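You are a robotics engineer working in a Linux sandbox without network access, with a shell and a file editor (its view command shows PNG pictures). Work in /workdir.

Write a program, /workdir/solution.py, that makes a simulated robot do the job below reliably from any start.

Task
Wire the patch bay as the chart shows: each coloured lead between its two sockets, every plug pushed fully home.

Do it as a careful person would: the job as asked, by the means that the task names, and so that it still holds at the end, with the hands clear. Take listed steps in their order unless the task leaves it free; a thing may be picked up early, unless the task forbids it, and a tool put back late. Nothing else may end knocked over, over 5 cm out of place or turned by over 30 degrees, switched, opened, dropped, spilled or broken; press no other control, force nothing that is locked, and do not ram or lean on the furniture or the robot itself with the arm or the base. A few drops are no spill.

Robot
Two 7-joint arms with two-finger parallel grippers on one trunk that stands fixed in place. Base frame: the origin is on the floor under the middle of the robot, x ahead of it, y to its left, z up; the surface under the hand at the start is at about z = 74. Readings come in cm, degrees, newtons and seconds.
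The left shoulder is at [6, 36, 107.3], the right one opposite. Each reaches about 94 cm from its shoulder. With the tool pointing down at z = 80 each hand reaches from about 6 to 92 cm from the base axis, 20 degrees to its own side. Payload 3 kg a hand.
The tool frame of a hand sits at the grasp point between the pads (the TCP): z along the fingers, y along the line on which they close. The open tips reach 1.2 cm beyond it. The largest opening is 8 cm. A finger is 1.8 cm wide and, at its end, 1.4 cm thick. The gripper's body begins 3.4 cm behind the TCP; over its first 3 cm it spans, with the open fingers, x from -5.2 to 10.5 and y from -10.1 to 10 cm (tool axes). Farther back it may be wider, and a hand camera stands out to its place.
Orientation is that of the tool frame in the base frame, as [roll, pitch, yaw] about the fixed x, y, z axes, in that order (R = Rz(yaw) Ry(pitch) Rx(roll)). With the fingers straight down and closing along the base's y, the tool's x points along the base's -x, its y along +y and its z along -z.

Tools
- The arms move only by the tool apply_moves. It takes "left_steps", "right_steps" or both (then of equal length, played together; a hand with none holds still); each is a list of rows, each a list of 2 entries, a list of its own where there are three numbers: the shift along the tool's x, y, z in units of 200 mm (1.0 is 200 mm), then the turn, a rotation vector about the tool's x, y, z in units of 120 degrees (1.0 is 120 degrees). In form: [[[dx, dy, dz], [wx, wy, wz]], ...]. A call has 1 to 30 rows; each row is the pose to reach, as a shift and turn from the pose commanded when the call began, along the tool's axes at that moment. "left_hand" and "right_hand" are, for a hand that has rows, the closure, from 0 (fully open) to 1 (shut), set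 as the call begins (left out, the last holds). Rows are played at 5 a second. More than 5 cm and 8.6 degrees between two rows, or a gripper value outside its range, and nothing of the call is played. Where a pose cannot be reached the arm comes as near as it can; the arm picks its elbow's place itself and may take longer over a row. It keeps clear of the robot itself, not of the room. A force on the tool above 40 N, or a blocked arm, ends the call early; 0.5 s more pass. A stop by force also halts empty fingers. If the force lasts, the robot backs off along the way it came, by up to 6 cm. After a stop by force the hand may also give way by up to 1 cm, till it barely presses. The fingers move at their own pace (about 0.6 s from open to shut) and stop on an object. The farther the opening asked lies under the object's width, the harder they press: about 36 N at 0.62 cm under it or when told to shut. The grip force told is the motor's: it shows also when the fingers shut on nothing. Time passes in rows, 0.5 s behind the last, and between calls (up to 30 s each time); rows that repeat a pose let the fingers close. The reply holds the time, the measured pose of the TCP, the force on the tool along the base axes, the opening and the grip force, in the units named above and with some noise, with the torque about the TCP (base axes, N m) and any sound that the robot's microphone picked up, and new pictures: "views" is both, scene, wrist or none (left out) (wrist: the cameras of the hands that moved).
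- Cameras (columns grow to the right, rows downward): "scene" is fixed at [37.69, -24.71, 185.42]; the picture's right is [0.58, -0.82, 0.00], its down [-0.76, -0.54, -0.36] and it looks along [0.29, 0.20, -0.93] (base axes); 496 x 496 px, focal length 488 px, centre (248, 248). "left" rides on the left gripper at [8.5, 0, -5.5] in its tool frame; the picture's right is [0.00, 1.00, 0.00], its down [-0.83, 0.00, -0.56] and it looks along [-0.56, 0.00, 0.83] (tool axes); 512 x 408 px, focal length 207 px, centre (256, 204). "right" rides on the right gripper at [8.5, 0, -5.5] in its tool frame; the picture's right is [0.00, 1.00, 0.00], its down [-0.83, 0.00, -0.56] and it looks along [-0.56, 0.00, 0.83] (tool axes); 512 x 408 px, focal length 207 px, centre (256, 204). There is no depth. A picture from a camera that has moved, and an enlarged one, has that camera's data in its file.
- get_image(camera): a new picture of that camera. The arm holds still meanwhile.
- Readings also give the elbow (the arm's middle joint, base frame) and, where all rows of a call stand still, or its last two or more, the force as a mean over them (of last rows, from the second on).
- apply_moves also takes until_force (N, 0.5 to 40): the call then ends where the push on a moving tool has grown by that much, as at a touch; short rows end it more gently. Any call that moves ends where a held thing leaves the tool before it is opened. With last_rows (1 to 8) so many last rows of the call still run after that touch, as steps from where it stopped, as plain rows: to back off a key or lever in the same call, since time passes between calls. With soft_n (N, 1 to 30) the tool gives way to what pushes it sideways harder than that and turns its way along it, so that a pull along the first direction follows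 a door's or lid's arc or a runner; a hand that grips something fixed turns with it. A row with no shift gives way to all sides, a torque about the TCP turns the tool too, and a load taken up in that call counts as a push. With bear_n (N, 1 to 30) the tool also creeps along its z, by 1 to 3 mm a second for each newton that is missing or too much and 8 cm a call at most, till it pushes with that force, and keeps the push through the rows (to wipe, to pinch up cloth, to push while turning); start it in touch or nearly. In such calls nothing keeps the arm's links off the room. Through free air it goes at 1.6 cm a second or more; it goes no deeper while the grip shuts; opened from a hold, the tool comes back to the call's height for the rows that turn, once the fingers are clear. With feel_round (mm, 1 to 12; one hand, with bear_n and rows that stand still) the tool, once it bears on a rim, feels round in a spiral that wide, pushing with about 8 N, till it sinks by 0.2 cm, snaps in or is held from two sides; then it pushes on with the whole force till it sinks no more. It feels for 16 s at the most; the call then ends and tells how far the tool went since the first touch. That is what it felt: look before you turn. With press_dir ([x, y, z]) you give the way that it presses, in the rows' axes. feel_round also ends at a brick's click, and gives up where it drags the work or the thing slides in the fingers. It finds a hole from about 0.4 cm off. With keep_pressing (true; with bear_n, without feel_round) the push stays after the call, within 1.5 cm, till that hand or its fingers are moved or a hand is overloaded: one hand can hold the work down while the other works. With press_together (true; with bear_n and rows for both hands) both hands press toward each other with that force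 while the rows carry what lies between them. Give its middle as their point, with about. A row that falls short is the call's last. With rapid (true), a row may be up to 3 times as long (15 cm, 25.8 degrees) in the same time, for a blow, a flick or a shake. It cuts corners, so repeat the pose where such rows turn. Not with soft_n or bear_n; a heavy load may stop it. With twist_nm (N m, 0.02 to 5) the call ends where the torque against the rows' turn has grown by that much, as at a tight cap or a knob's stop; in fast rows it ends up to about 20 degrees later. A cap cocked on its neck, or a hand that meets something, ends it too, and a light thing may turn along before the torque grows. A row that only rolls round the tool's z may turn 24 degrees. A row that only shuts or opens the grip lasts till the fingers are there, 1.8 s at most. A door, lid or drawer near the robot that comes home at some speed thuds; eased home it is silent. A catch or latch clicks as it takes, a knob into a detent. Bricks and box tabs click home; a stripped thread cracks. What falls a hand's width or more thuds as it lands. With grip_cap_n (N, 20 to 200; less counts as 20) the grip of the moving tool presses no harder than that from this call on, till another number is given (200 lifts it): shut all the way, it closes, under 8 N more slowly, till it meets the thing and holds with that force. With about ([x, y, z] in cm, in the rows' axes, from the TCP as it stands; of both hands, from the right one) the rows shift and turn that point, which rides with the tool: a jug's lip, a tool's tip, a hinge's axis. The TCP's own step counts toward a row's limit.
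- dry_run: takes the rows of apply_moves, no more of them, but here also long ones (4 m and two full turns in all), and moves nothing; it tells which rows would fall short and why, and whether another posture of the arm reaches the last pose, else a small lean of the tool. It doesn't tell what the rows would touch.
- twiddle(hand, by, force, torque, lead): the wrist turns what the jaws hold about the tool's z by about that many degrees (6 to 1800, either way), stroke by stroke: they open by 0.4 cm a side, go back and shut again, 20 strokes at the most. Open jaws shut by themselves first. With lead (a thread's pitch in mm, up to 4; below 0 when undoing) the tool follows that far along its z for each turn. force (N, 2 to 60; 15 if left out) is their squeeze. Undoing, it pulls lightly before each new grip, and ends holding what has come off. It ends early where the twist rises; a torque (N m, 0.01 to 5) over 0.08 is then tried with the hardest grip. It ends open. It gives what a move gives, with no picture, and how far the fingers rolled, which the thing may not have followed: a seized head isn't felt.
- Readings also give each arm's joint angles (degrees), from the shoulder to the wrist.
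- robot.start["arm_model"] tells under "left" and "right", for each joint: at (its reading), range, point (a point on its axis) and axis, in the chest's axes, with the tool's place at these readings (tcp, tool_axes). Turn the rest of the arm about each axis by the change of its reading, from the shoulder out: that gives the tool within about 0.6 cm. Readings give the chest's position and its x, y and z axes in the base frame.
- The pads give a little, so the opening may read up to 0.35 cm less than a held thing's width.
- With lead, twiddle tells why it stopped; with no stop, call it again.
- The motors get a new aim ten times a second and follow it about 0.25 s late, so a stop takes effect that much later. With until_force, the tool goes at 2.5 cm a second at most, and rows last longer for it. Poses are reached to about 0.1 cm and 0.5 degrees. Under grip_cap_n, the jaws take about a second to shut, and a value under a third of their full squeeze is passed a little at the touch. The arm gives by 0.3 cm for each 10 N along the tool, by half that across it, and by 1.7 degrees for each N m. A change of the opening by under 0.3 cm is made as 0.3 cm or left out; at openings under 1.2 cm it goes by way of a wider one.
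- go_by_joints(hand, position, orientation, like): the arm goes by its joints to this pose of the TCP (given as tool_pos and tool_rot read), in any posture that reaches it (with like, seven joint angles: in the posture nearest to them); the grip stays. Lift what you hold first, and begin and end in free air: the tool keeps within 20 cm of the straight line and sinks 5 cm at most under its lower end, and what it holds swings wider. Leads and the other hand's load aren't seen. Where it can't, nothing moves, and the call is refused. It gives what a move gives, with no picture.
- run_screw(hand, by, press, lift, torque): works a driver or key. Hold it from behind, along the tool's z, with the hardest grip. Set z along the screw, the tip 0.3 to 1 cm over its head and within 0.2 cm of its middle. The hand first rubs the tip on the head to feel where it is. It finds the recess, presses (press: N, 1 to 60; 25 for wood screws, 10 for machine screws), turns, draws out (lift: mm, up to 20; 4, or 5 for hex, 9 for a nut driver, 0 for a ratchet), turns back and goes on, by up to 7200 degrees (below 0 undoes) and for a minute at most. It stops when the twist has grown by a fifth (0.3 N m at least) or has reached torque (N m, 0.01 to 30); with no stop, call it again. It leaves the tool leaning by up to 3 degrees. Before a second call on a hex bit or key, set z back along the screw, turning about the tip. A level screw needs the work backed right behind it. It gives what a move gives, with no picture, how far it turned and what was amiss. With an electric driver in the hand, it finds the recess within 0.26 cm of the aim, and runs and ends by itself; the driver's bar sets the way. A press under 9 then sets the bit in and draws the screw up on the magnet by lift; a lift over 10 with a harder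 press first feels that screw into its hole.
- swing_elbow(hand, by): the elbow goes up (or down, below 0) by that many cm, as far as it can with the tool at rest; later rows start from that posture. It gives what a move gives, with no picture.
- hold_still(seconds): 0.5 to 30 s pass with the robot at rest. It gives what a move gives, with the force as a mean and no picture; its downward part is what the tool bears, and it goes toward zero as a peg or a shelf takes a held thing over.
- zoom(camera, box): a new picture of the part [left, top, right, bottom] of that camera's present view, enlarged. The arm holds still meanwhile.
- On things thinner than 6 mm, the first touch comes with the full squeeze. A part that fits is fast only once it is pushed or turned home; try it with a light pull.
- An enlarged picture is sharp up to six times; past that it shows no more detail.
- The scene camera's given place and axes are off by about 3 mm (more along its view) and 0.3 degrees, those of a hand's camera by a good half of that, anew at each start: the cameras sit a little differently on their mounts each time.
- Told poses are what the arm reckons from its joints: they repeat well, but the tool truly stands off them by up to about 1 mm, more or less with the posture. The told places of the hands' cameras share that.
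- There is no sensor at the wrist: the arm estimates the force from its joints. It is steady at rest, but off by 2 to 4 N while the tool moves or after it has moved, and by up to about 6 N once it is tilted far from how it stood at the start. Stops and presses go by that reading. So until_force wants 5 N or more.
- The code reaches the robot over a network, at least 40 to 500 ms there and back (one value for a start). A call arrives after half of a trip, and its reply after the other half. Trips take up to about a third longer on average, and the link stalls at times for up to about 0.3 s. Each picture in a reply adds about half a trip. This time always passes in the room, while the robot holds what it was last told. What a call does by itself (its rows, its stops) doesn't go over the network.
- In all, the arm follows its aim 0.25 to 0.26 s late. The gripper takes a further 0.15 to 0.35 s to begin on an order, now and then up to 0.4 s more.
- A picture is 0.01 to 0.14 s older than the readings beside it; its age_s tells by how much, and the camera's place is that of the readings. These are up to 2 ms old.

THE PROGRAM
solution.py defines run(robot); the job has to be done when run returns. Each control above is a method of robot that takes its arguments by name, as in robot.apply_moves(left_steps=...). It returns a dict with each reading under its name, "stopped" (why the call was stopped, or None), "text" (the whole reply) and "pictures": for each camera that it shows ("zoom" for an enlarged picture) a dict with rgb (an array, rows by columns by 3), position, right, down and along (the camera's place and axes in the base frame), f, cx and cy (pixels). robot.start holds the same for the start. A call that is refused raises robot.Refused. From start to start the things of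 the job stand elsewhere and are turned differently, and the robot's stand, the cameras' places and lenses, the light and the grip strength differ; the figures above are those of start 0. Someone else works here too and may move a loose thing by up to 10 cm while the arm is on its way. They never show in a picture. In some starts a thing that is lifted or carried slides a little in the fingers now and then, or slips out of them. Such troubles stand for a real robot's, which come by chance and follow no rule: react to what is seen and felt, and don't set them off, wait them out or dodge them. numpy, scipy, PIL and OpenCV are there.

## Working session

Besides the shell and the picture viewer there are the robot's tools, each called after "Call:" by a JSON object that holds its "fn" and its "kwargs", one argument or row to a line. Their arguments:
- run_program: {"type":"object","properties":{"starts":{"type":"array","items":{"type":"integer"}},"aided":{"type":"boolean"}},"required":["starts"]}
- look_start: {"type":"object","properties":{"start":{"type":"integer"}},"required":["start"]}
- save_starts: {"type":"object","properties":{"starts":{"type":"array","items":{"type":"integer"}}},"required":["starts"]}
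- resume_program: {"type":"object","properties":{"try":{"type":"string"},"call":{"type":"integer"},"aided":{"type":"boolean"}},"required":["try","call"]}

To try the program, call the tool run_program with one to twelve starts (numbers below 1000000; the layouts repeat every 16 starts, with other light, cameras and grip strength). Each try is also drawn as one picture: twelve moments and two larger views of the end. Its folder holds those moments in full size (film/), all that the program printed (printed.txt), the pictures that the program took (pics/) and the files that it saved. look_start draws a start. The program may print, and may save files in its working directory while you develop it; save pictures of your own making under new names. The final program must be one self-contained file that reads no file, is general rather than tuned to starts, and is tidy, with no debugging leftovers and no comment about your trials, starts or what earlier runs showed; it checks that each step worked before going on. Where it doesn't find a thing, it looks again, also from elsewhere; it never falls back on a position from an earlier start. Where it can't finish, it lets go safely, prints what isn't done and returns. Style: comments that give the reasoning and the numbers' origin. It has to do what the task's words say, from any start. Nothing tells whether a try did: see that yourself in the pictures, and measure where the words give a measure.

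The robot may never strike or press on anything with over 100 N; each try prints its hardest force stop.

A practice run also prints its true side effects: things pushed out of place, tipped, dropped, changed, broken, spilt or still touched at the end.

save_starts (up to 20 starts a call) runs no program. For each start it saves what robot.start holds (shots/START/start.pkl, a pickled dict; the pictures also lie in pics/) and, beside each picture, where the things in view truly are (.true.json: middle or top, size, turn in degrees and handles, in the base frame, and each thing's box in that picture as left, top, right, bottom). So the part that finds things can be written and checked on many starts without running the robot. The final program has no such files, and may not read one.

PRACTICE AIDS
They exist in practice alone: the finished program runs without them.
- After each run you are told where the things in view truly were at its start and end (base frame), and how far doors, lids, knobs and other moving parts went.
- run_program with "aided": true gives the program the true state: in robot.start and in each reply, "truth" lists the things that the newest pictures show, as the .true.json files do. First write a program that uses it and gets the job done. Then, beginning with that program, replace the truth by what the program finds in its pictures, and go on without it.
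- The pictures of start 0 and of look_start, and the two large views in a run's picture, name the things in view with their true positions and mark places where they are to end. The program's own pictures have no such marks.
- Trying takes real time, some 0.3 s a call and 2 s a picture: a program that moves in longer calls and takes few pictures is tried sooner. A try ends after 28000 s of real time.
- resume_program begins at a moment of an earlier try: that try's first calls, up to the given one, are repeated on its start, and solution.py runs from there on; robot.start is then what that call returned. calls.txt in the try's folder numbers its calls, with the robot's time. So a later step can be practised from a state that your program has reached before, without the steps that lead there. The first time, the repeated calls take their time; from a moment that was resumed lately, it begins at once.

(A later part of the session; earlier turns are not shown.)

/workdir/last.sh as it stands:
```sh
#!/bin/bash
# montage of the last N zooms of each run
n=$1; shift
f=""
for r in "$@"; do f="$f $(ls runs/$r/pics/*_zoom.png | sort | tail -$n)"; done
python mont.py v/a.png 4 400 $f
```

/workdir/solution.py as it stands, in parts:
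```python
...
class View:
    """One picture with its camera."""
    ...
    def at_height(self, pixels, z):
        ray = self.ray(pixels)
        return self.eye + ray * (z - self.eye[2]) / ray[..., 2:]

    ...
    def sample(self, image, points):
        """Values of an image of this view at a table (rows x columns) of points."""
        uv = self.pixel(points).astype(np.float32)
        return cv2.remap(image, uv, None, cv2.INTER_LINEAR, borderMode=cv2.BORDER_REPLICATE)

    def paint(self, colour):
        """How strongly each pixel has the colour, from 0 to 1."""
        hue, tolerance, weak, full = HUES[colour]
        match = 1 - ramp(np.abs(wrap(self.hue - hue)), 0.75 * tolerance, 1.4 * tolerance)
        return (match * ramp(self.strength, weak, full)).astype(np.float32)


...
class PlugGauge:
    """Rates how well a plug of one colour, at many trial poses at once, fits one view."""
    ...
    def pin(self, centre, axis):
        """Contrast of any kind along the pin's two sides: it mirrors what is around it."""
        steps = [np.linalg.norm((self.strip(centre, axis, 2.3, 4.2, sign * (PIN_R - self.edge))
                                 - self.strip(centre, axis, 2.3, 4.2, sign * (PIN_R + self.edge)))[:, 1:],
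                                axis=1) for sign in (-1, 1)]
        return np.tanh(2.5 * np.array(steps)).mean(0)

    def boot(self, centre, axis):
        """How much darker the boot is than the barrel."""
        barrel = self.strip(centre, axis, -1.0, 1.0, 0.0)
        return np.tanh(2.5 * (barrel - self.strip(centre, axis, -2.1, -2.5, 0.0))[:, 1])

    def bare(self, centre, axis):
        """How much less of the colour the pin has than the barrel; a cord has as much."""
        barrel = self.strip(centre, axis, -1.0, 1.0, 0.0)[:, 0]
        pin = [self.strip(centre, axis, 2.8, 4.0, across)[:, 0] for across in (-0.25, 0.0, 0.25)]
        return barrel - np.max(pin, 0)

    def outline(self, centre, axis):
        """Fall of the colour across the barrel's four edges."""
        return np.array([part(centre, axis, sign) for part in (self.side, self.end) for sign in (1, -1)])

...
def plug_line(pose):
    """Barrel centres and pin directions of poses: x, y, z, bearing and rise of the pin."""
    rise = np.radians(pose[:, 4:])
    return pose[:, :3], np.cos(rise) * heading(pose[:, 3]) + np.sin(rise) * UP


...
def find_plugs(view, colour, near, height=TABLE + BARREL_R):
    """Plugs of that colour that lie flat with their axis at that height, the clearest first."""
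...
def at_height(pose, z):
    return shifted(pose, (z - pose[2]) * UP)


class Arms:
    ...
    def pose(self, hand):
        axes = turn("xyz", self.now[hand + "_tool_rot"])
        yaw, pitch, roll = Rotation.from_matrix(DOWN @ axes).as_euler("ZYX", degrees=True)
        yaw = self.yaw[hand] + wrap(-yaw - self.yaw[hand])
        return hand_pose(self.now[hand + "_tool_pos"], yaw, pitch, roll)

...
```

View /workdir/v/a.png

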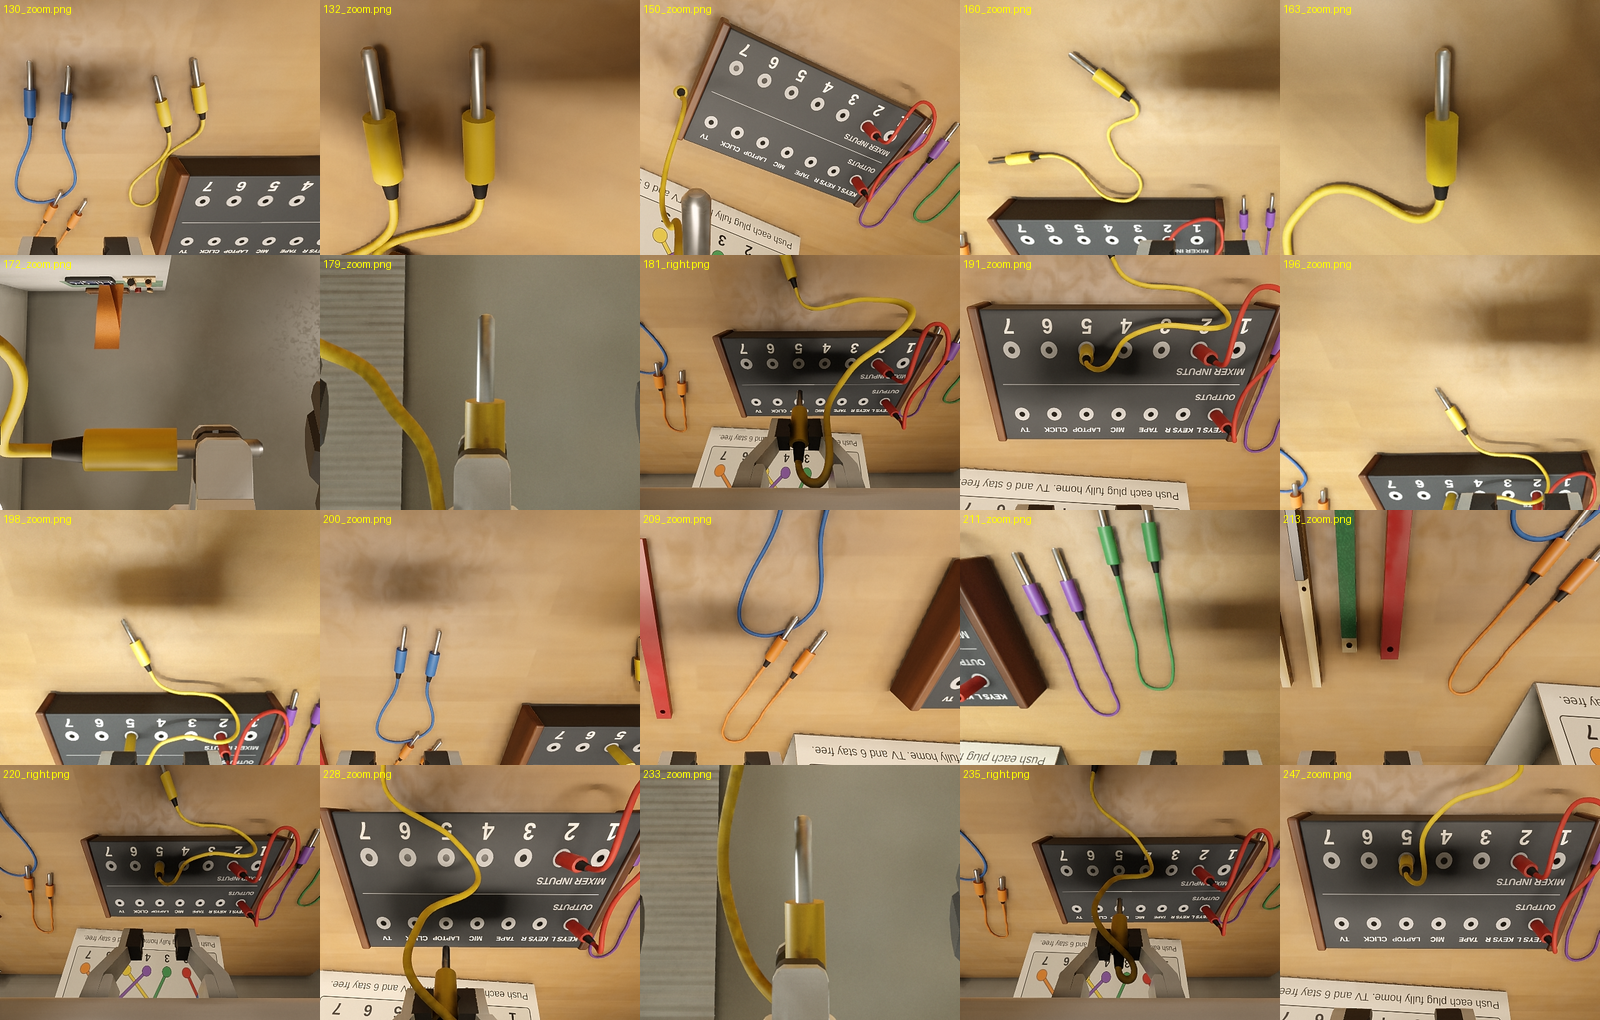

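Call:
{"fn": "run_program", "kwargs": {
  "starts": [315,332,349,366,383]
}}

```text
start 315: the program ran to its end; ended at 1167 s after 478 calls; force stops 0; side effects: none; picture: runs/052_start315/film.png
truly, at the start (base frame, cm): red patch lead middle [66.2, 20.6, 74.3]; red plug middle [54.9, 23.4, 74.7], turned -59.0 degrees; red plug middle [54.7, 19.2, 74.7], turned -83.0 degrees; blue patch lead middle [56.5, -32.4, 74.3]; blue plug middle [44.9, -31.4, 74.7], turned 71.0 degrees; blue plug middle [45.3, -35.6, 74.7], turned 74.0 degrees; yellow patch lead middle [56.5, -19.4, 74.3]; yellow plug middle [45.0, -21.1, 74.7], turned -20.0 degrees; yellow plug middle [46.3, -25.1, 74.7], turned 96.0 degrees; green patch lead middle [73.7, 30.9, 74.3]; green plug middle [62.7, 34.7, 74.7], turned 60.0 degrees; green plug middle [62.1, 30.5, 74.7], turned -87.0 degrees; orange patch lead middle [66.9, -32.9, 74.4]; orange plug middle [56.4, -27.9, 74.7], turned 71.0 degrees; orange plug middle [55.3, -32.1, 74.7], turned 140.0 degrees; purple patch lead middle [79.0, 13.1, 74.3]
truly, at the end (base frame, cm): red patch lead middle [63.2, 5.7, 84.8]; red plug middle [71.1, 4.1, 79.5], turned -47.0 degrees; red plug middle [63.2, -0.2, 79.5], turned 1.0 degrees; blue patch lead middle [64.4, 5.2, 81.3]; blue plug middle [63.1, 3.9, 79.5], turned -3.0 degrees; blue plug middle [71.2, 0.1, 79.5], turned 57.0 degrees; yellow patch lead middle [70.1, -11.5, 83.0]; yellow plug middle [63.6, -12.5, 79.5], turned -132.0 degrees; yellow plug middle [71.4, -4.1, 79.5], turned -179.0 degrees; green patch lead middle [69.1, -9.9, 82.7]; green plug middle [71.5, -8.2, 79.5], turned -171.0 degrees; green plug middle [63.4, -4.3, 79.5], turned 3.0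 degrees; orange patch lead middle [63.4, -13.7, 81.8]; orange plug middle [63.9, -20.7, 79.5], turned -4.0 degrees; orange plug middle [71.6, -12.2, 79.5], turned 151.0 degrees; purple patch lead middle [65.4, -14.9, 81.9]

start 332: the program ran to its end; ended at 1153 s after 485 calls; force stops 0; side effects: none; picture: runs/052_start332/film.png
truly, at the start (base frame, cm): red patch lead middle [58.4, 34.3, 74.3]; red plug middle [46.7, 33.6, 74.7], turned -57.0 degrees; red plug middle [47.7, 29.5, 74.7], turned -69.0 degrees; blue patch lead middle [66.3, -37.9, 74.3]; blue plug middle [54.7, -37.7, 74.7], turned 20.0 degrees; blue plug middle [55.4, -41.8, 74.7], turned 90.0 degrees; yellow patch lead middle [58.8, -14.1, 74.3]; yellow plug middle [47.1, -14.3, 74.7], turned 99.0 degrees; yellow plug middle [48.0, -18.4, 74.7], turned 89.0 degrees; green patch lead middle [75.0, 40.8, 74.3]; green plug middle [63.6, 43.5, 74.7], turned 62.0 degrees; green plug middle [63.4, 39.4, 74.7], turned -81.0 degrees; orange patch lead middle [60.4, -23.9, 74.3]; orange plug middle [48.8, -24.6, 74.7], turned 71.0 degrees; orange plug middle [49.8, -28.7, 74.7], turned 93.0 degrees; purple patch lead middle [58.1, 21.7, 74.3]
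truly, at the end (base frame, cm): red patch lead middle [60.7, 15.2, 82.1]; red plug middle [67.8, 14.1, 79.5], turned -50.0 degrees; red plug middle [60.0, 9.6, 79.5], turned 4.0 degrees; blue patch lead middle [60.4, 11.0, 89.2]; blue plug middle [68.0, 10.0, 79.5], turned -125.0 degrees; blue plug middle [59.8, 13.7, 79.5], turned -3.0 degrees; yellow patch lead middle [60.7, 4.6, 81.5]; yellow plug middle [68.2, 5.9, 79.5], turned 40.0 degrees; yellow plug middle [60.5, -2.7, 79.5], turned -42.0 degrees; green patch lead middle [60.1, 0.5, 87.4]; green plug middle [68.3, 1.8, 79.5], turned -120.0 degrees; green plug middle [60.2, 5.5, 79.5], turned 8.0 degrees; orange patch lead middle [59.9, -3.8, 83.1]; orange plug middle [60.9, -10.9, 79.5], turned 0.0 degrees; orange plug middle [68.5, -2.3, 79.5], turned 65.0 degrees; purple patch lead middle [66.4, -0.1, 81.8]

start 349: the program ran to its end; ended at 938 s after 396 calls; force stops 0; side effects: none; picture: runs/052_start349/film.png
truly, at the start (base frame, cm): red patch lead middle [62.3, 20.5, 74.3]; red plug middle [51.4, 24.4, 74.7], turned -70.0 degrees; red plug middle [50.7, 20.3, 74.7], turned -91.0 degrees; blue patch lead middle [76.3, -51.3, 74.3]; blue plug middle [65.0, -48.3, 74.7], turned 6.0 degrees; blue plug middle [64.7, -52.5, 74.7], turned 76.0 degrees; yellow patch lead middle [57.7, -26.4, 74.3]; yellow plug middle [46.0, -24.5, 74.7], turned -73.0 degrees; yellow plug middle [47.1, -28.6, 74.7], turned 98.0 degrees; green patch lead middle [80.2, 27.1, 74.3]; green plug middle [71.3, 34.5, 74.7], turned 51.0 degrees; green plug middle [69.1, 30.9, 74.7], turned -113.0 degrees; orange patch lead middle [68.1, -31.5, 74.3]; orange plug middle [56.6, -33.5, 74.7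], turned 78.0 degrees; orange plug middle [58.1, -37.5, 74.7], turned 99.0 degrees; purple patch lead middle [67.3, 11.7, 74.3]
truly, at the end (base frame, cm): red patch lead middle [60.8, 4.8, 81.7]; red plug middle [68.2, 3.4, 79.5], turned -53.0 degrees; red plug middle [59.8, 0.2, 79.5], turned -7.0 degrees; blue patch lead middle [60.1, -2.4, 85.8]; blue plug middle [60.2, 4.2, 79.5], turned -15.0 degrees; blue plug middle [67.7, -0.7, 79.5], turned 106.0 degrees; yellow patch lead middle [63.8, -10.2, 81.7]; yellow plug middle [58.4, -12.0, 79.5], turned -35.0 degrees; yellow plug middle [67.2, -4.8, 79.5], turned 110.0 degrees; green patch lead middle [60.6, -10.9, 84.8]; green plug middle [66.8, -8.8, 79.5], turned -124.0 degrees; green plug middle [59.3, -3.9, 79.5], turned -4.0 degrees; orange patch lead middle [57.3, -14.3, 84.8]; orange plug middle [66.3, -12.9, 79.5], turned -87.0 degrees; orange plug middle [57.5, -20.2, 79.5], turned -15.0 degrees; purple patch lead middle [58.8, -15.5, 84.8]

start 366: the program ran to its end; ended at 971 s after 436 calls; force stops 0; side effects: none; picture: runs/052_start366/film.png
truly, at the start (base frame, cm): red patch lead middle [60.2, 34.8, 74.3]; red plug middle [49.4, 39.0, 74.7], turned -71.0 degrees; red plug middle [48.6, 34.9, 74.7], turned -93.0 degrees; blue patch lead middle [68.5, -36.1, 74.3]; blue plug middle [58.8, -29.7, 74.7], turned -12.0 degrees; blue plug middle [57.2, -33.6, 74.7], turned 58.0 degrees; yellow patch lead middle [61.4, -9.8, 74.3]; yellow plug middle [49.7, -9.5, 74.7], turned 96.0 degrees; yellow plug middle [50.4, -13.7, 74.7], turned 95.0 degrees; green patch lead middle [81.4, 52.9, 74.3]; green plug middle [70.0, 50.1, 74.7], turned 92.0 degrees; green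 plug middle [71.8, 46.3, 74.7], turned -54.0 degrees; orange patch lead middle [64.6, -19.4, 74.3]; orange plug middle [52.9, -18.8, 74.7], turned 65.0 degrees; orange plug middle [53.5, -23.0, 74.7], turned 86.0 degrees; purple patch lead middle [57.8, 20.9, 74.3]
truly, at the end (base frame, cm): red patch lead middle [61.3, 20.8, 82.1]; red plug middle [68.5, 19.3, 79.5], turned -58.0 degrees; red plug middle [60.3, 15.4, 79.5], turned -1.0 degrees; blue patch lead middle [60.6, 14.1, 82.6]; blue plug middle [60.5, 19.5, 79.5], turned -2.0 degrees; blue plug middle [68.3, 15.2, 79.5], turned 58.0 degrees; yellow patch lead middle [60.3, 9.9, 81.0]; yellow plug middle [68.2, 11.1, 79.5], turned -158.0 degrees; yellow plug middle [60.0, 3.1, 79.5], turned -74.0 degrees; green patch lead middle [62.8, 12.9, 83.4]; green plug middle [68.1, 7.0, 79.5], turned -117.0 degrees; green plug middle [60.2, 11.3, 79.5], turned 2.0 degrees; orange patch lead middle [59.3, 2.5, 85.2]; orange plug middle [59.7, -5.1, 79.5], turned -2.0 degrees; orange plug middle [68.0, 2.9, 79.5], turned 54.0 degrees; purple patch lead middle [64.3, -1.6, 82.2]

start 383: the program ran to its end; ended at 829 s after 393 calls; force stops 0; side effects: none; picture: runs/052_start383/film.png
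truly, at the start (base frame, cm): red patch lead middle [72.0, 32.6, 74.3]; red plug middle [60.5, 33.7, 74.7], turned -63.0 degrees; red plug middle [60.8, 29.5, 74.7], turned -74.0 degrees; blue patch lead middle [84.9, -45.3, 74.3]; blue plug middle [76.6, -37.2, 74.7], turned 24.0 degrees; blue plug middle [74.3, -40.6, 74.7], turned 43.0 degrees; yellow patch lead middle [65.8, -16.1, 74.3]; yellow plug middle [54.2, -16.4, 74.7], turned 100.0 degrees; yellow plug middle [55.1, -20.6, 74.7], turned 97.0 degrees; green patch lead middle [80.2, 34.5, 74.5]; green plug middle [71.7, 42.4, 74.7], turned 55.0 degrees; green plug middle [69.4, 39.0, 74.7], turned 71.0 degrees; orange patch lead middle [81.1, -30.4, 74.3]; orange plug middle [70.2, -26.3, 74.7], turned 48.0 degrees; orange plug middle [69.5, -30.4, 74.7], turned 69.0 degrees; purple patch lead middle [74.3, 23.8, 74.3]
truly, at the end (base frame, cm): red patch lead middle [67.6, 16.2, 81.9]; red plug middle [74.8, 14.3, 79.5], turned -67.0 degrees; red plug middle [66.4, 10.9, 79.5], turned -3.0 degrees; blue patch lead middle [66.9, 12.4, 89.2]; blue plug middle [74.4, 10.2, 79.5], turned -125.0 degrees; blue plug middle [66.8, 15.0, 79.5], turned -15.0 degrees; yellow patch lead middle [66.5, 5.5, 82.0]; yellow plug middle [74.1, 6.1, 79.5], turned -103.0 degrees; yellow plug middle [65.3, -1.3, 79.5], turned 71.0 degrees; green patch lead middle [70.1, 7.7, 82.9]; green plug middle [66.1, 6.8, 79.5], turned -3.0 degrees; green plug middle [73.7, 2.0, 79.5], turned 97.0 degrees; orange patch lead middle [63.9, -2.7, 84.6]; orange plug middle [64.6, -9.5, 79.5], turned -12.0 degrees; orange plug middle [73.3, -2.1, 79.5], turned 49.0 degrees; purple patch lead middle [65.1, -4.8, 82.0]
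```

```bash
cd /workdir; for r in runs/052_*; do echo "== $r"; cat $r/printed.txt; done; ./last.sh 4 052_start315 052_start332 052_start349 052_start366 052_start383; cat src/50_plug.py | grep -v '#DBG' | sed -n 1,260p
```

```text
== runs/052_start315
== runs/052_start332
== runs/052_start349
== runs/052_start366
== runs/052_start383

# ---------------------------------------------------------------- the plugs

class PlugGauge:
    """Rates how well a plug of one colour, at many trial poses at once, fits one view."""

    def __init__(self, view, colour, near, edge):
        self.view, self.edge = view, edge       # edge: how far in and out of an outline to compare
        blur = max(0.5 * edge * view.scale(near), 0.5)
        layers = np.dstack([view.paint(colour), 0.6 * view.light, view.tint])
        self.layers = cv2.GaussianBlur(layers, (0, 0), blur)

    def probe(self, centre, axis, along, across):
        """The layers at places along and across each trial plug, as seen from the camera."""
        side = unit(np.cross(axis, centre - self.view.eye))
        along, across = np.broadcast_arrays(along, across)
        points = (centre[:, None] + along[..., None] * axis[:, None]
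                  + across[..., None] * side[:, None])
        return self.view.sample(self.layers, points)

    def strip(self, centre, axis, start, end, across):
        """Mean of the layers (colour, light, tint) on a line along each trial plug."""
        return self.probe(centre, axis, np.linspace(start, end, 6), across).mean(1)

    def side(self, centre, axis, sign, start=-1.3):
        """Fall of the colour across one side of the barrel."""
        inner, outer = (self.strip(centre, axis, start, 1.3, sign * (BARREL_R + d))
                        for d in (-self.edge, self.edge))
        return (inner - outer)[:, 0]

    def end(self, centre, axis, sign):
        """Fall of the colour across the barrel's front (1) or rear (-1) end."""
        # Seen at a slant an end is a half ellipse; the nearer is notched by the pin or boot.
        cosine = sign * (unit(centre - self.view.eye) * axis).sum(1, keepdims=True)
        slant = cosine / np.sqrt(np.maximum(1 - cosine ** 2, 0.05))
        middle = slant * np.where(slant > 0, BARREL_R, PIN_R if sign > 0 else BOOT_R)
        corner = np.abs(slant) * np.sqrt(BARREL_R ** 2 - 0.5 ** 2)
        outline = BARREL_HALF + np.hstack([corner, middle, corner])
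        inner, outer = (self.probe(centre, axis, sign * (outline + d), np.array([-0.5, 0, 0.5]))
                        for d in (-1.3 * self.edge, 1.3 * self.edge))
        return (inner - outer)[..., 0].mean(1)

    def pin(self, centre, axis):
        """Contrast of any kind along the pin's two sides: it mirrors what is around it."""
        steps = [np.linalg.norm((self.strip(centre, axis, 2.3, 4.2, sign * (PIN_R - self.edge))
                                 - self.strip(centre, axis, 2.3, 4.2, sign * (PIN_R + self.edge)))[:, 1:],
                                axis=1) for sign in (-1, 1)]
        return np.tanh(2.5 * np.array(steps)).mean(0)

    def boot(self, centre, axis):
        """How much darker the boot is than the barrel."""
        barrel = self.strip(centre, axis, -1.0, 1.0, 0.0)
        return np.tanh(2.5 * (barrel - self.strip(centre, axis, -2.1, -2.5, 0.0))[:, 1])

    def bare(self, centre, axis):
        """How much less of the colour the pin has than the barrel; a cord has as much."""
        barrel = self.strip(centre, axis, -1.0, 1.0, 0.0)[:, 0]
        pin = [self.strip(centre, axis, 2.8, 4.0, across)[:, 0] for across in (-0.25, 0.0, 0.25)]
        return barrel - np.max(pin, 0)

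    def outline(self, centre, axis):
        """Fall of the colour across the barrel's four edges."""
        return np.array([part(centre, axis, sign) for part in (self.side, self.end) for sign in (1, -1)])

    def whole(self, centre, axis):
        """The rating to search by: the barrel fixes the place, the rest tells which end is which."""
        return (self.outline(centre, axis).mean(0) + 0.15 * self.pin(centre, axis)
                + 0.15 * self.boot(centre, axis) + 0.15 * self.bare(centre, axis))

    def verdict(self, centre, axis):
        """Low if any one part of a plug is missing: the geometric mean of all parts."""
        parts = np.vstack([self.outline(centre, axis), self.pin(centre, axis),
                           self.boot(centre, axis), self.bare(centre, axis)])
        return np.exp(np.log(np.clip(parts, 0.01, 0.7)).mean(0))


def climb(rate, start, steps, rounds=9):
    """Maximum of a function of many rows at once, by a shrinking pattern search."""
    best, steps = np.array(start, float), np.array(steps, float)
    pattern = grid(*[(-1.0, 0.0, 1.0)] * len(best))
    for _ in range(rounds):
        trials = best + pattern * steps
        best = trials[rate(trials).argmax()]
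        steps *= 0.72
    return best


def plug_line(pose):
    """Barrel centres and pin directions of poses: x, y, z, bearing and rise of the pin."""
    rise = np.radians(pose[:, 4:])
    return pose[:, :3], np.cos(rise) * heading(pose[:, 3]) + np.sin(rise) * UP


class Plug:
    """A plug that lies about, and how clearly it was seen."""

    def __init__(self, pose, rating):
        self.pose, self.rating = pose, rating
        self.centre, self.axis = (v[0] for v in plug_line(pose[None]))

    def points(self, start=BOOT_END, end=PIN_TIP):
        return self.centre + np.arange(start, end, 0.5)[:, None] * self.axis

    def apart(self, other):
        return np.linalg.norm(self.centre - other.centre)

    def cord(self):
        """About where its half of a lead that lies doubled up runs: 16 cm straight on."""
        return self.points(BOOT_END - 16, BOOT_END)

    def clearance(self, points):
        """How far points that come from above stay from the plug's surface, negative inside."""
        along = np.clip((points - self.centre) @ self.axis, BOOT_END, PIN_TIP)
        radius = np.where(np.abs(along) < BARREL_HALF + 0.2, BARREL_R, BOOT_R)
        offset = points - self.centre - along[:, None] * self.axis
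        offset[:, 2] = np.maximum(offset[:, 2], 0)
        return np.linalg.norm(offset, axis=1) - radius


def barrel_blobs(view, colour, near):
    """Pixels where a patch thicker than a cord has more of the colour than its surroundings."""
    scale = view.scale(near)
    paint = cv2.GaussianBlur(view.paint(colour), (0, 0), 0.12 * scale)

    def opened(cm):
        size = (int(cm * scale) | 1,) * 2
        return cv2.morphologyEx(paint, cv2.MORPH_OPEN, cv2.getStructuringElement(cv2.MORPH_ELLIPSE, size))

    lump = cv2.GaussianBlur(opened(0.7) - opened(2.8), (0, 0), 0.5 * scale)
    peaks = (lump == cv2.dilate(lump, np.ones((int(2.5 * scale) | 1,) * 2))) & (lump > 0.12)
    rows, columns = np.nonzero(peaks)
    order = np.argsort(-lump[rows, columns])[:10]
    return np.column_stack([columns, rows])[order]


def find_plugs(view, colour, near, height=TABLE + BARREL_R):
    """Plugs of that colour that lie flat with their axis at that height, the clearest first."""
    gauge = PlugGauge(view, colour, near, 0.22)
    shifts = np.arange(-0.75, 0.8, 0.25)
    plugs = []
    for pixel in barrel_blobs(view, colour, near):
        if view.ray(pixel)[2] > -0.3:
            continue
        x, y, z = view.at_height(pixel, height)
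        trials = grid(x + shifts, y + shifts, [z], np.arange(0, 360, 8), [0])
        pose = trials[gauge.whole(*plug_line(trials)).argmax()]
        pose = climb(lambda p: gauge.whole(*plug_line(np.insert(p, [2, 3], [z, 0], 1))),
                     pose[[0, 1, 3]], [0.12, 0.12, 4])
        pose = np.insert(pose, [2, 3], [z, 0])
        plugs.append(Plug(pose, gauge.verdict(*plug_line(pose[None]))[0]))
    return sorted(plugs, key=lambda plug: -plug.rating)


def fix_plug(wide, close, colour, plug):
    """Full pose of a plug found in the wide view, from that and a close view from elsewhere."""
    gauges = [PlugGauge(wide, colour, plug.centre, 0.2), PlugGauge(close, colour, plug.centre, 0.15)]

    def rate(poses):
        centre, axis = plug_line(poses)
        # No part of it can be in the table, and of two equal fits the flatter is likelier.
        lowest = centre[:, 2] + np.minimum(PIN_TIP * axis[:, 2] - PIN_R,
                                           -BARREL_HALF * np.abs(axis[:, 2]) - BARREL_R)
        return (sum(gauge.whole(centre, axis) for gauge in gauges)
                - 0.5 * np.maximum(TABLE - 0.1 - lowest, 0) - 0.0005 * np.abs(poses[:, 4]))

    # Its height is open so far: try all along the wide view's line of sight.
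    pixel = wide.pixel(plug.centre)
    choices = grid(np.arange(TABLE + 0.3, TABLE + 9, 0.15), [-10, -5, 0, 5, 10], np.arange(-45, 31, 7.5))
    trials = np.array([[*wide.at_height(pixel, z), plug.pose[3] + swing, rise] for z, swing, rise in choices])
    pose = climb(rate, trials[rate(trials).argmax()], [0.15, 0.15, 0.15, 3, 5], 11)
    return Plug(pose, gauges[1].verdict(*plug_line(pose[None]))[0])


def outline_points(pieces):
    """Rows (along, across, normal along, normal across) on both halves of straight pieces of outline."""
    rows = []
    for start, end, count in pieces:
        along, across = unit(np.subtract(end, start))
        rows += [[a, sign * c, -across, sign * along]
                 for a, c in np.linspace(start, end, count) for sign in (1, -1)]
    return np.array(rows)


# What shows of a plug beside the fingers, when they hold its pin and when they hold its barrel.
REAR_OUTLINE = outline_points([((-2.5, 0.28), (-1.8, 0.38), 3),                     # boot
                               ((-BARREL_HALF, 0.55), (-BARREL_HALF, 0.6), 2),      # barrel: rear end,
                               ((-1.35, BARREL_R), (1.35, BARREL_R), 8),            # side,
                               ((BARREL_HALF, 0.6), (BARREL_HALF, 0.45), 2)])       # front end
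FRONT_OUTLINE = outline_points([((0.55, BARREL_R), (1.35, BARREL_R), 4),            # barrel: side,
                                ((BARREL_HALF, 0.6), (BARREL_HALF, 0.45), 2),       # front end
                                ((1.9, PIN_R), (4.2, PIN_R), 8),                    # pin: side,
                                ((PIN_TIP, 0.15), (PIN_TIP, 0.05), 2)])             # tip


def held_plug(view, colour, position, axes, by_pin):
    """Barrel centre, pin direction (both in tool axes) and rating of a plug seen from the side.

    The pads keep it in the plane between them.  A trial pose is the axis' distance from
    the TCP, the barrel's place along that axis, and the angle from tool x toward tool z.
    """
    outline = REAR_OUTLINE if by_pin else FRONT_OUTLINE

    def line(poses):
        angle = np.radians(poses[:, 2:])
        axis = np.cos(angle) * [1, 0, 0] + np.sin(angle) * [0, 0, 1]
        return poses[:, :1] * np.cross(axis, [0, 1, 0]) + poses[:, 1:2] * axis, axis

    def rate(gauge, poses):
        centre, axis = line(poses)
        inner, outer, beyond = (
            gauge.probe(position + centre @ axes.T, axis @ axes.T, *(outline[:, :2] + out * outline[:, 2:]).T)
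            for out in gauge.edge * np.array([-1, 1, 3]))
        # Any step counts alike, or the pin's glint would outweigh its outline; outside all is even.
        step, unevenness = (np.tanh(np.linalg.norm((a - b)[..., 1:], axis=2) / 0.12)
                            for a, b in ((inner, outer), (outer, beyond)))
        barrel = np.abs(outline[:, 0]) <= BARREL_HALF
        # Only the barrel has the colour: elsewhere it is the cord, crossing in front.
        step *= np.where(barrel, 1, 1 - inner[..., 0])
        return (0.7 * (step - 0.7 * unevenness).mean(1) + 0.3 * (inner - outer)[:, barrel, 0].mean(1)
                - 0.002 * np.abs(poses[:, 2] - (0 if by_pin else 90)))

    if by_pin:
        trials = grid(np.arange(-1.0, 1.5, 0.15), np.arange(-5.2, -0.5, 0.15), np.arange(-105, 61, 4))
    else:
        trials = grid(np.arange(-1.2, 1.3, 0.15), np.arange(0.2, 3.2, 0.15), np.arange(45, 136, 3))
    rough, fine = (PlugGauge(view, colour, position, edge) for edge in (0.14, 0.07))
    ratings = np.concatenate([rate(rough, part) for part in np.array_split(trials, 4)])
    pose = climb(lambda poses: rate(fine, poses), trials[ratings.argmax()], [0.06, 0.06, 1.5])
    centre, axis = line(pose[None])
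    return centre[0], axis[0], rate(fine, pose[None])[0]


def barrel_top(view, bay, colour, socket):
    """Height over the panel of the edge between a standing plug's barrel and boot; None if it is hidden."""
    mouth, up = bay.socket(socket), bay.axes[:, 2]
    gauge = PlugGauge(view, colour, mouth, 0.08)
    heights = np.arange(SEATED_TOP - 0.4, SEATED_TOP + 3.0, 0.02)
    # The edge that shows is the near side of the boot's foot.
    toward = view.eye - mouth
    edge = mouth + BOOT_R * unit(toward - (toward @ up) * up) + heights[:, None] * up

    def layers(start, end, aside):
        axis = np.tile(up, (len(edge), 1))
        return np.array([gauge.probe(edge, axis, np.linspace(start, end, 4), across)
                         for across in (-aside, 0, aside)])

    barrel, boot = layers(-0.7, -0.1, 0.3), layers(0.15, 0.7, 0.15)
    coloured = barrel[..., 0].mean(2).min(0) - boot[..., 0].mean(2).max(0)
    plain = np.maximum(coloured, 0) * ramp(barrel[1, :, :, 1].mean(1) - boot[1, :, :, 1].max(1), 0.0, 0.3)
    step = (layers(-0.1, -0.02, 0.15) - layers(0.02, 0.1, 0.15))[..., 1].mean((0, 2))
    best = (plain * step).argmax()
    return heights[best] if plain[best] > 0.3 else None


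def barrel_foot_shows(view, bay, colour, socket):
    """Whether the colour comes down to 0.4 cm above the panel at a socket, and wider than a cord."""
    mouth, up = bay.socket(socket), bay.axes[:, 2]
    toward = view.eye - mouth
    face = mouth + BARREL_R * unit(toward - (toward @ up) * up)
    along, across = grid([0.4, 0.65, 0.9], [-0.35, 0, 0.35]).T
```

View /workdir/v/a.png

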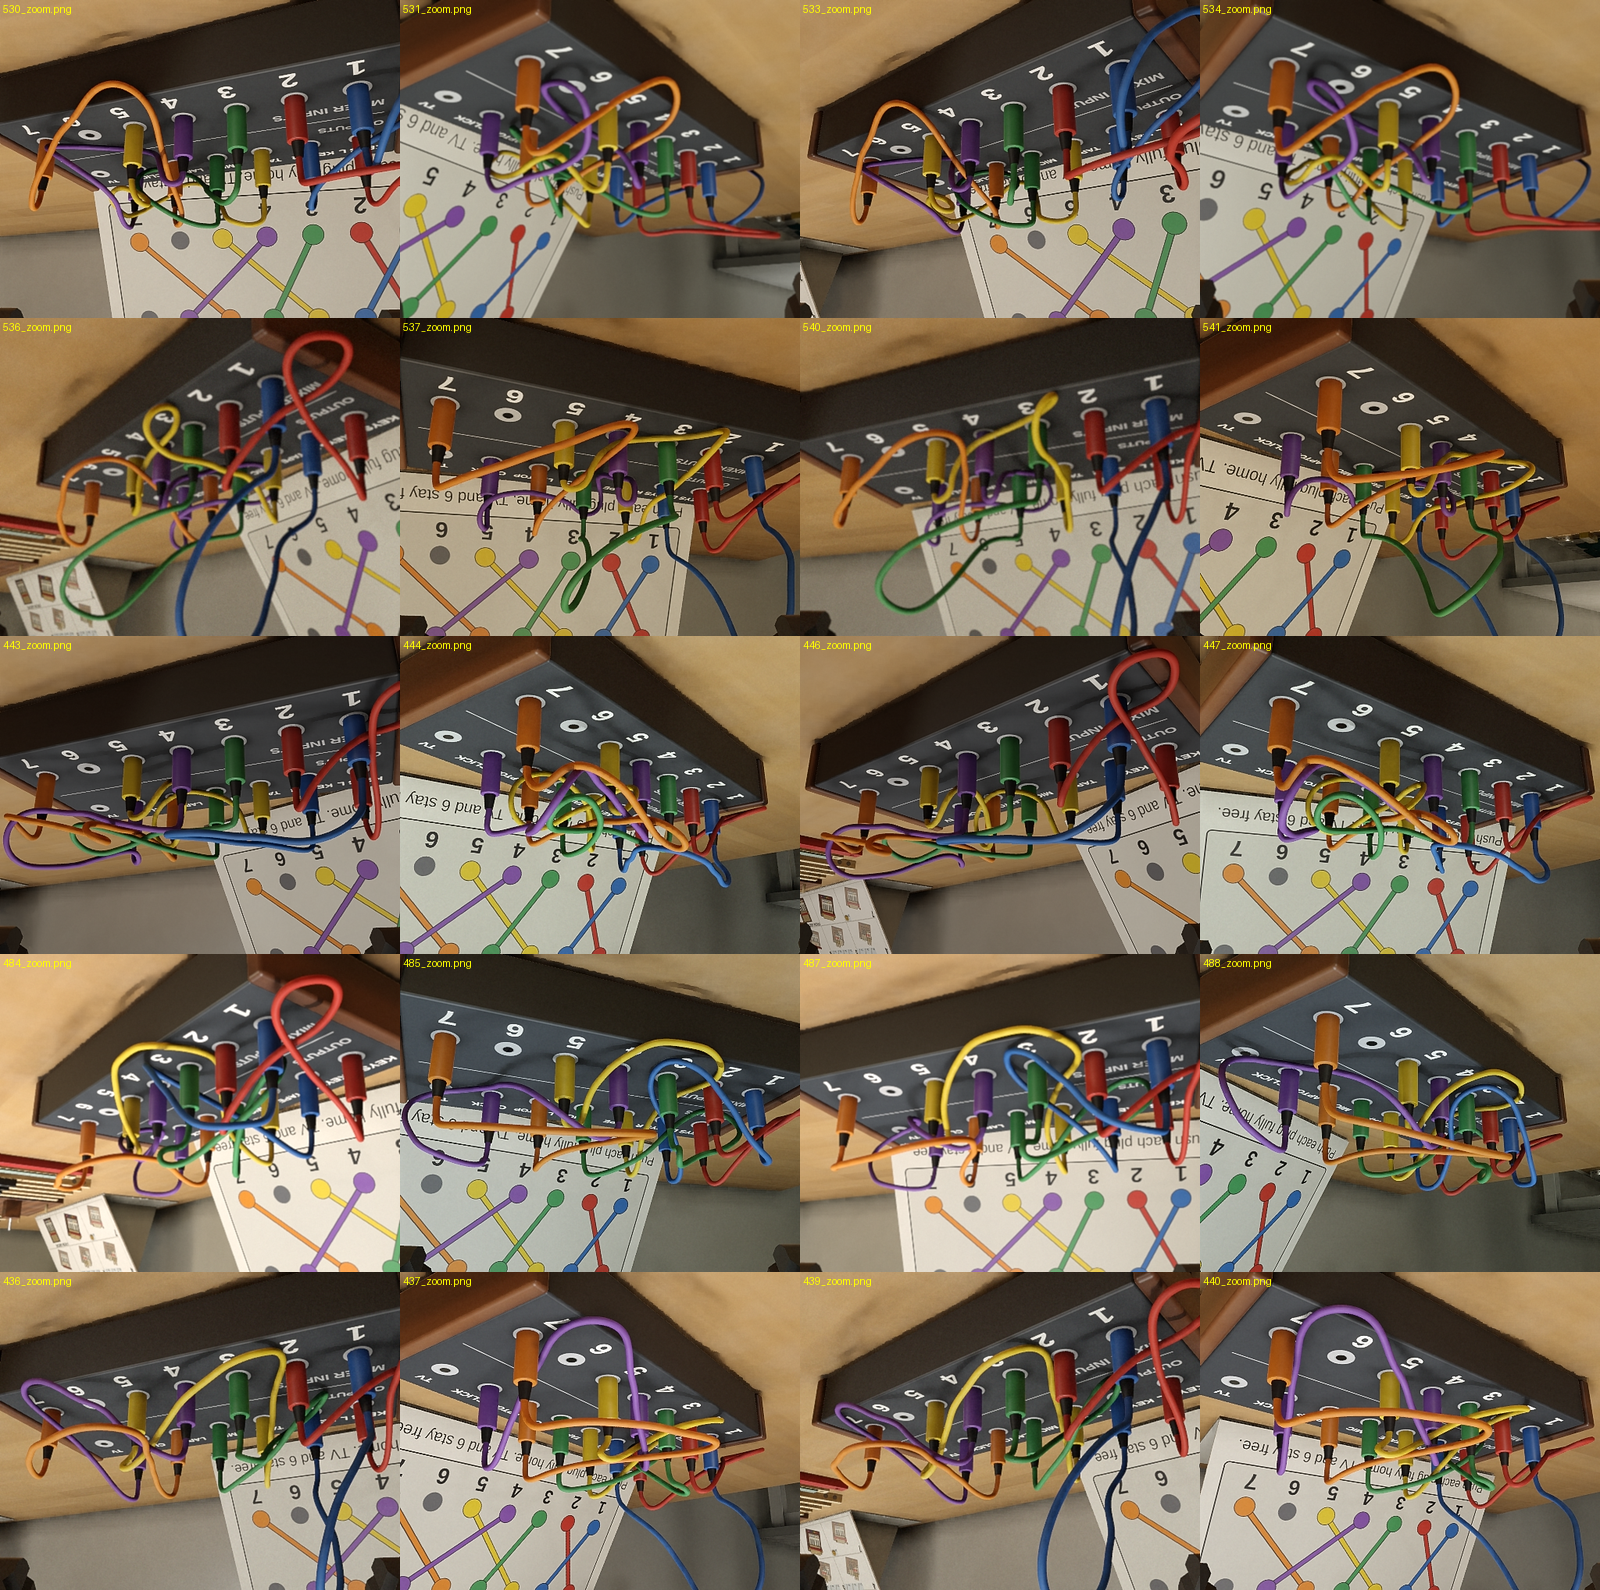

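```bash
cd /workdir && cat > t50.py <<'EOF'
import json, numpy as np, cv2, sys
from PIL import Image
import importlib.util
spec = importlib.util.spec_from_file_location('S', sys.argv[1] if len(sys.argv) > 1 else 'solution.py'); S = importlib.util.module_from_spec(spec); spec.loader.exec_module(S)
np.set_printoptions(precision=2, suppress=True, linewidth=160)
def load(p):
    j = json.load(open(p + '.json')); j['rgb'] = np.array(Image.open(p + '.png').convert('RGB')); return j
P = 'runs/051_start298/pics/'
print('CLEAR', S.CLEAR, 'SURE', S.SURE)
ims = []
for n, c in ((160, 'yellow'), (196, 'yellow'), (198, 'yellow'), (250, 'yellow'), (479, 'orange'), (532, 'orange'), (534, 'orange'), (600, 'orange'), (603, 'orange'), (629, 'orange'), (643, 'orange')):
    j = load(P + f'{n}_zoom'); v = S.View(j)
    near = v.at_height(np.array(v.grey.shape[::-1]) / 2, 74.7)
    ps = S.find_plugs(v, c, near)
    g = S.PlugGauge(v, c, near, 0.22)
    print(n, c, [(p.pose[[0, 1, 3]].round(1).tolist(), round(p.rating, 2)) for p in ps[:3]])
    for p in ps[:1]:
        ce, ax = S.plug_line(p.pose[None])
        print('    ', g.outline(ce, ax).ravel(), g.pin(ce, ax), g.boot(ce, ax), g.bare(ce, ax), 'rgb', v.sample(j['rgb'], ce[None])[0, 0], 'wood', v.sample(j['rgb'], (ce + 2.5 * np.cross(ax, S.UP))[None])[0, 0])
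    ims.append(np.vstack([cv2.resize(j['rgb'], (320, 255)), cv2.resize(np.dstack([(255 * v.paint(c)).astype(np.uint8)] * 3), (320, 255))]))
ims += [np.zeros_like(ims[0])] * (12 - len(ims))
Image.fromarray(np.vstack([np.hstack(ims[:6]), np.hstack(ims[6:])])).save('v/a.png')
EOF
python t50.py
```

```text
CLEAR 0.45 SURE 0.55
160 yellow [([38.6, -5.3, 230.6], np.float32(0.69)), ([48.1, -19.3, 278.2], np.float32(0.52)), ([55.4, -6.3, 100.8], np.float32(0.35))]
     [0.88 0.95 0.92 0.9 ] [0.6] [0.91] [0.94] rgb [240 215  72] wood [205 176 128]
196 yellow [([48.8, -10.7, 204.6], np.float32(0.42)), ([57.9, 1.0, 8.8], np.float32(0.35)), ([66.9, -15.2, 326.9], np.float32(0.33))]
     [0.14 0.9  0.47 0.43] [0.45] [0.93] [0.39] rgb [255 252 152] wood [240 210 159]
198 yellow [([65.4, -13.2, 171.0], np.float32(0.53)), ([48.7, -10.7, 205.2], np.float32(0.42)), ([57.7, 2.1, 59.1], np.float32(0.37))]
     [0.68 0.72 0.43 0.65] [0.23] [0.56] [1.] rgb [168 136  25] wood [112 116 113]
250 yellow [([42.5, -14.6, 197.6], np.float32(0.54)), ([58.0, -2.8, 345.4], np.float32(0.28))]
     [0.28 0.92 0.57 0.55] [0.52] [0.94] [0.58] rgb [244 228 118] wood [223 195 147]
479 orange [([42.2, -4.5, 150.0], np.float32(0.49)), ([57.4, -12.7, 318.3], np.float32(0.4)), ([56.3, -29.0, 195.2], np.float32(0.38))]
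     [0.71 0.91 0.59 0.53] [0.4] [0.88] [0.16] rgb [255 218 160] wood [247 222 175]
532 orange [([43.3, -29.0, 239.8], np.float32(0.6)), ([63.0, -23.2, 14.2], np.float32(0.37)), ([55.2, -23.6, 171.8], np.float32(0.23))]
     [0.3  0.79 0.63 0.71] [0.66] [0.89] [0.79] rgb [243 166  69] wood [227 197 146]
534 orange [([43.3, -28.9, 238.1], np.float32(0.59)), ([63.2, -16.3, 24.7], np.float32(0.42)), ([55.3, -18.1, 197.9], np.float32(0.28))]
     [0.74 0.84 0.68 0.55] [0.44] [0.86] [0.43] rgb [242 174 108] wood [219 180 132]
600 orange [([50.1, -19.2, 252.6], np.float32(0.46)), ([66.6, -23.2, 327.6], np.float32(0.3)), ([56.1, -22.8, 225.4], np.float32(0.23))]
     [0.11 0.72 0.46 0.41] [0.64] [0.9] [0.67] rgb [226 150  62] wood [210 181 136]
603 orange [([50.2, -19.0, 251.2], np.float32(0.54)), ([66.1, -14.6, 36.5], np.float32(0.38)), ([64.0, -8.0, 215.5], np.float32(0.35))]
     [0.46 0.5  0.55 0.4 ] [0.62] [0.68] [0.67] rgb [225 152  79] wood [195 154 103]
629 orange [([48.4, -21.4, 241.8], np.float32(0.66)), ([64.0, -23.2, 329.3], np.float32(0.33)), ([53.7, -25.6, 238.1], np.float32(0.31))]
     [0.74 0.5  0.7  0.76] [0.67] [0.92] [0.89] rgb [234 143  46] wood [199 158  99]
643 orange [([42.5, -18.2, 223.2], np.float32(0.53)), ([57.2, -24.3, 342.9], np.float32(0.36)), ([64.4, -24.9, 153.6], np.float32(0.22))]
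     [0.29 0.85 0.54 0.54] [0.57] [0.91] [0.5] rgb [248 179 100] wood [227 197 145]
```

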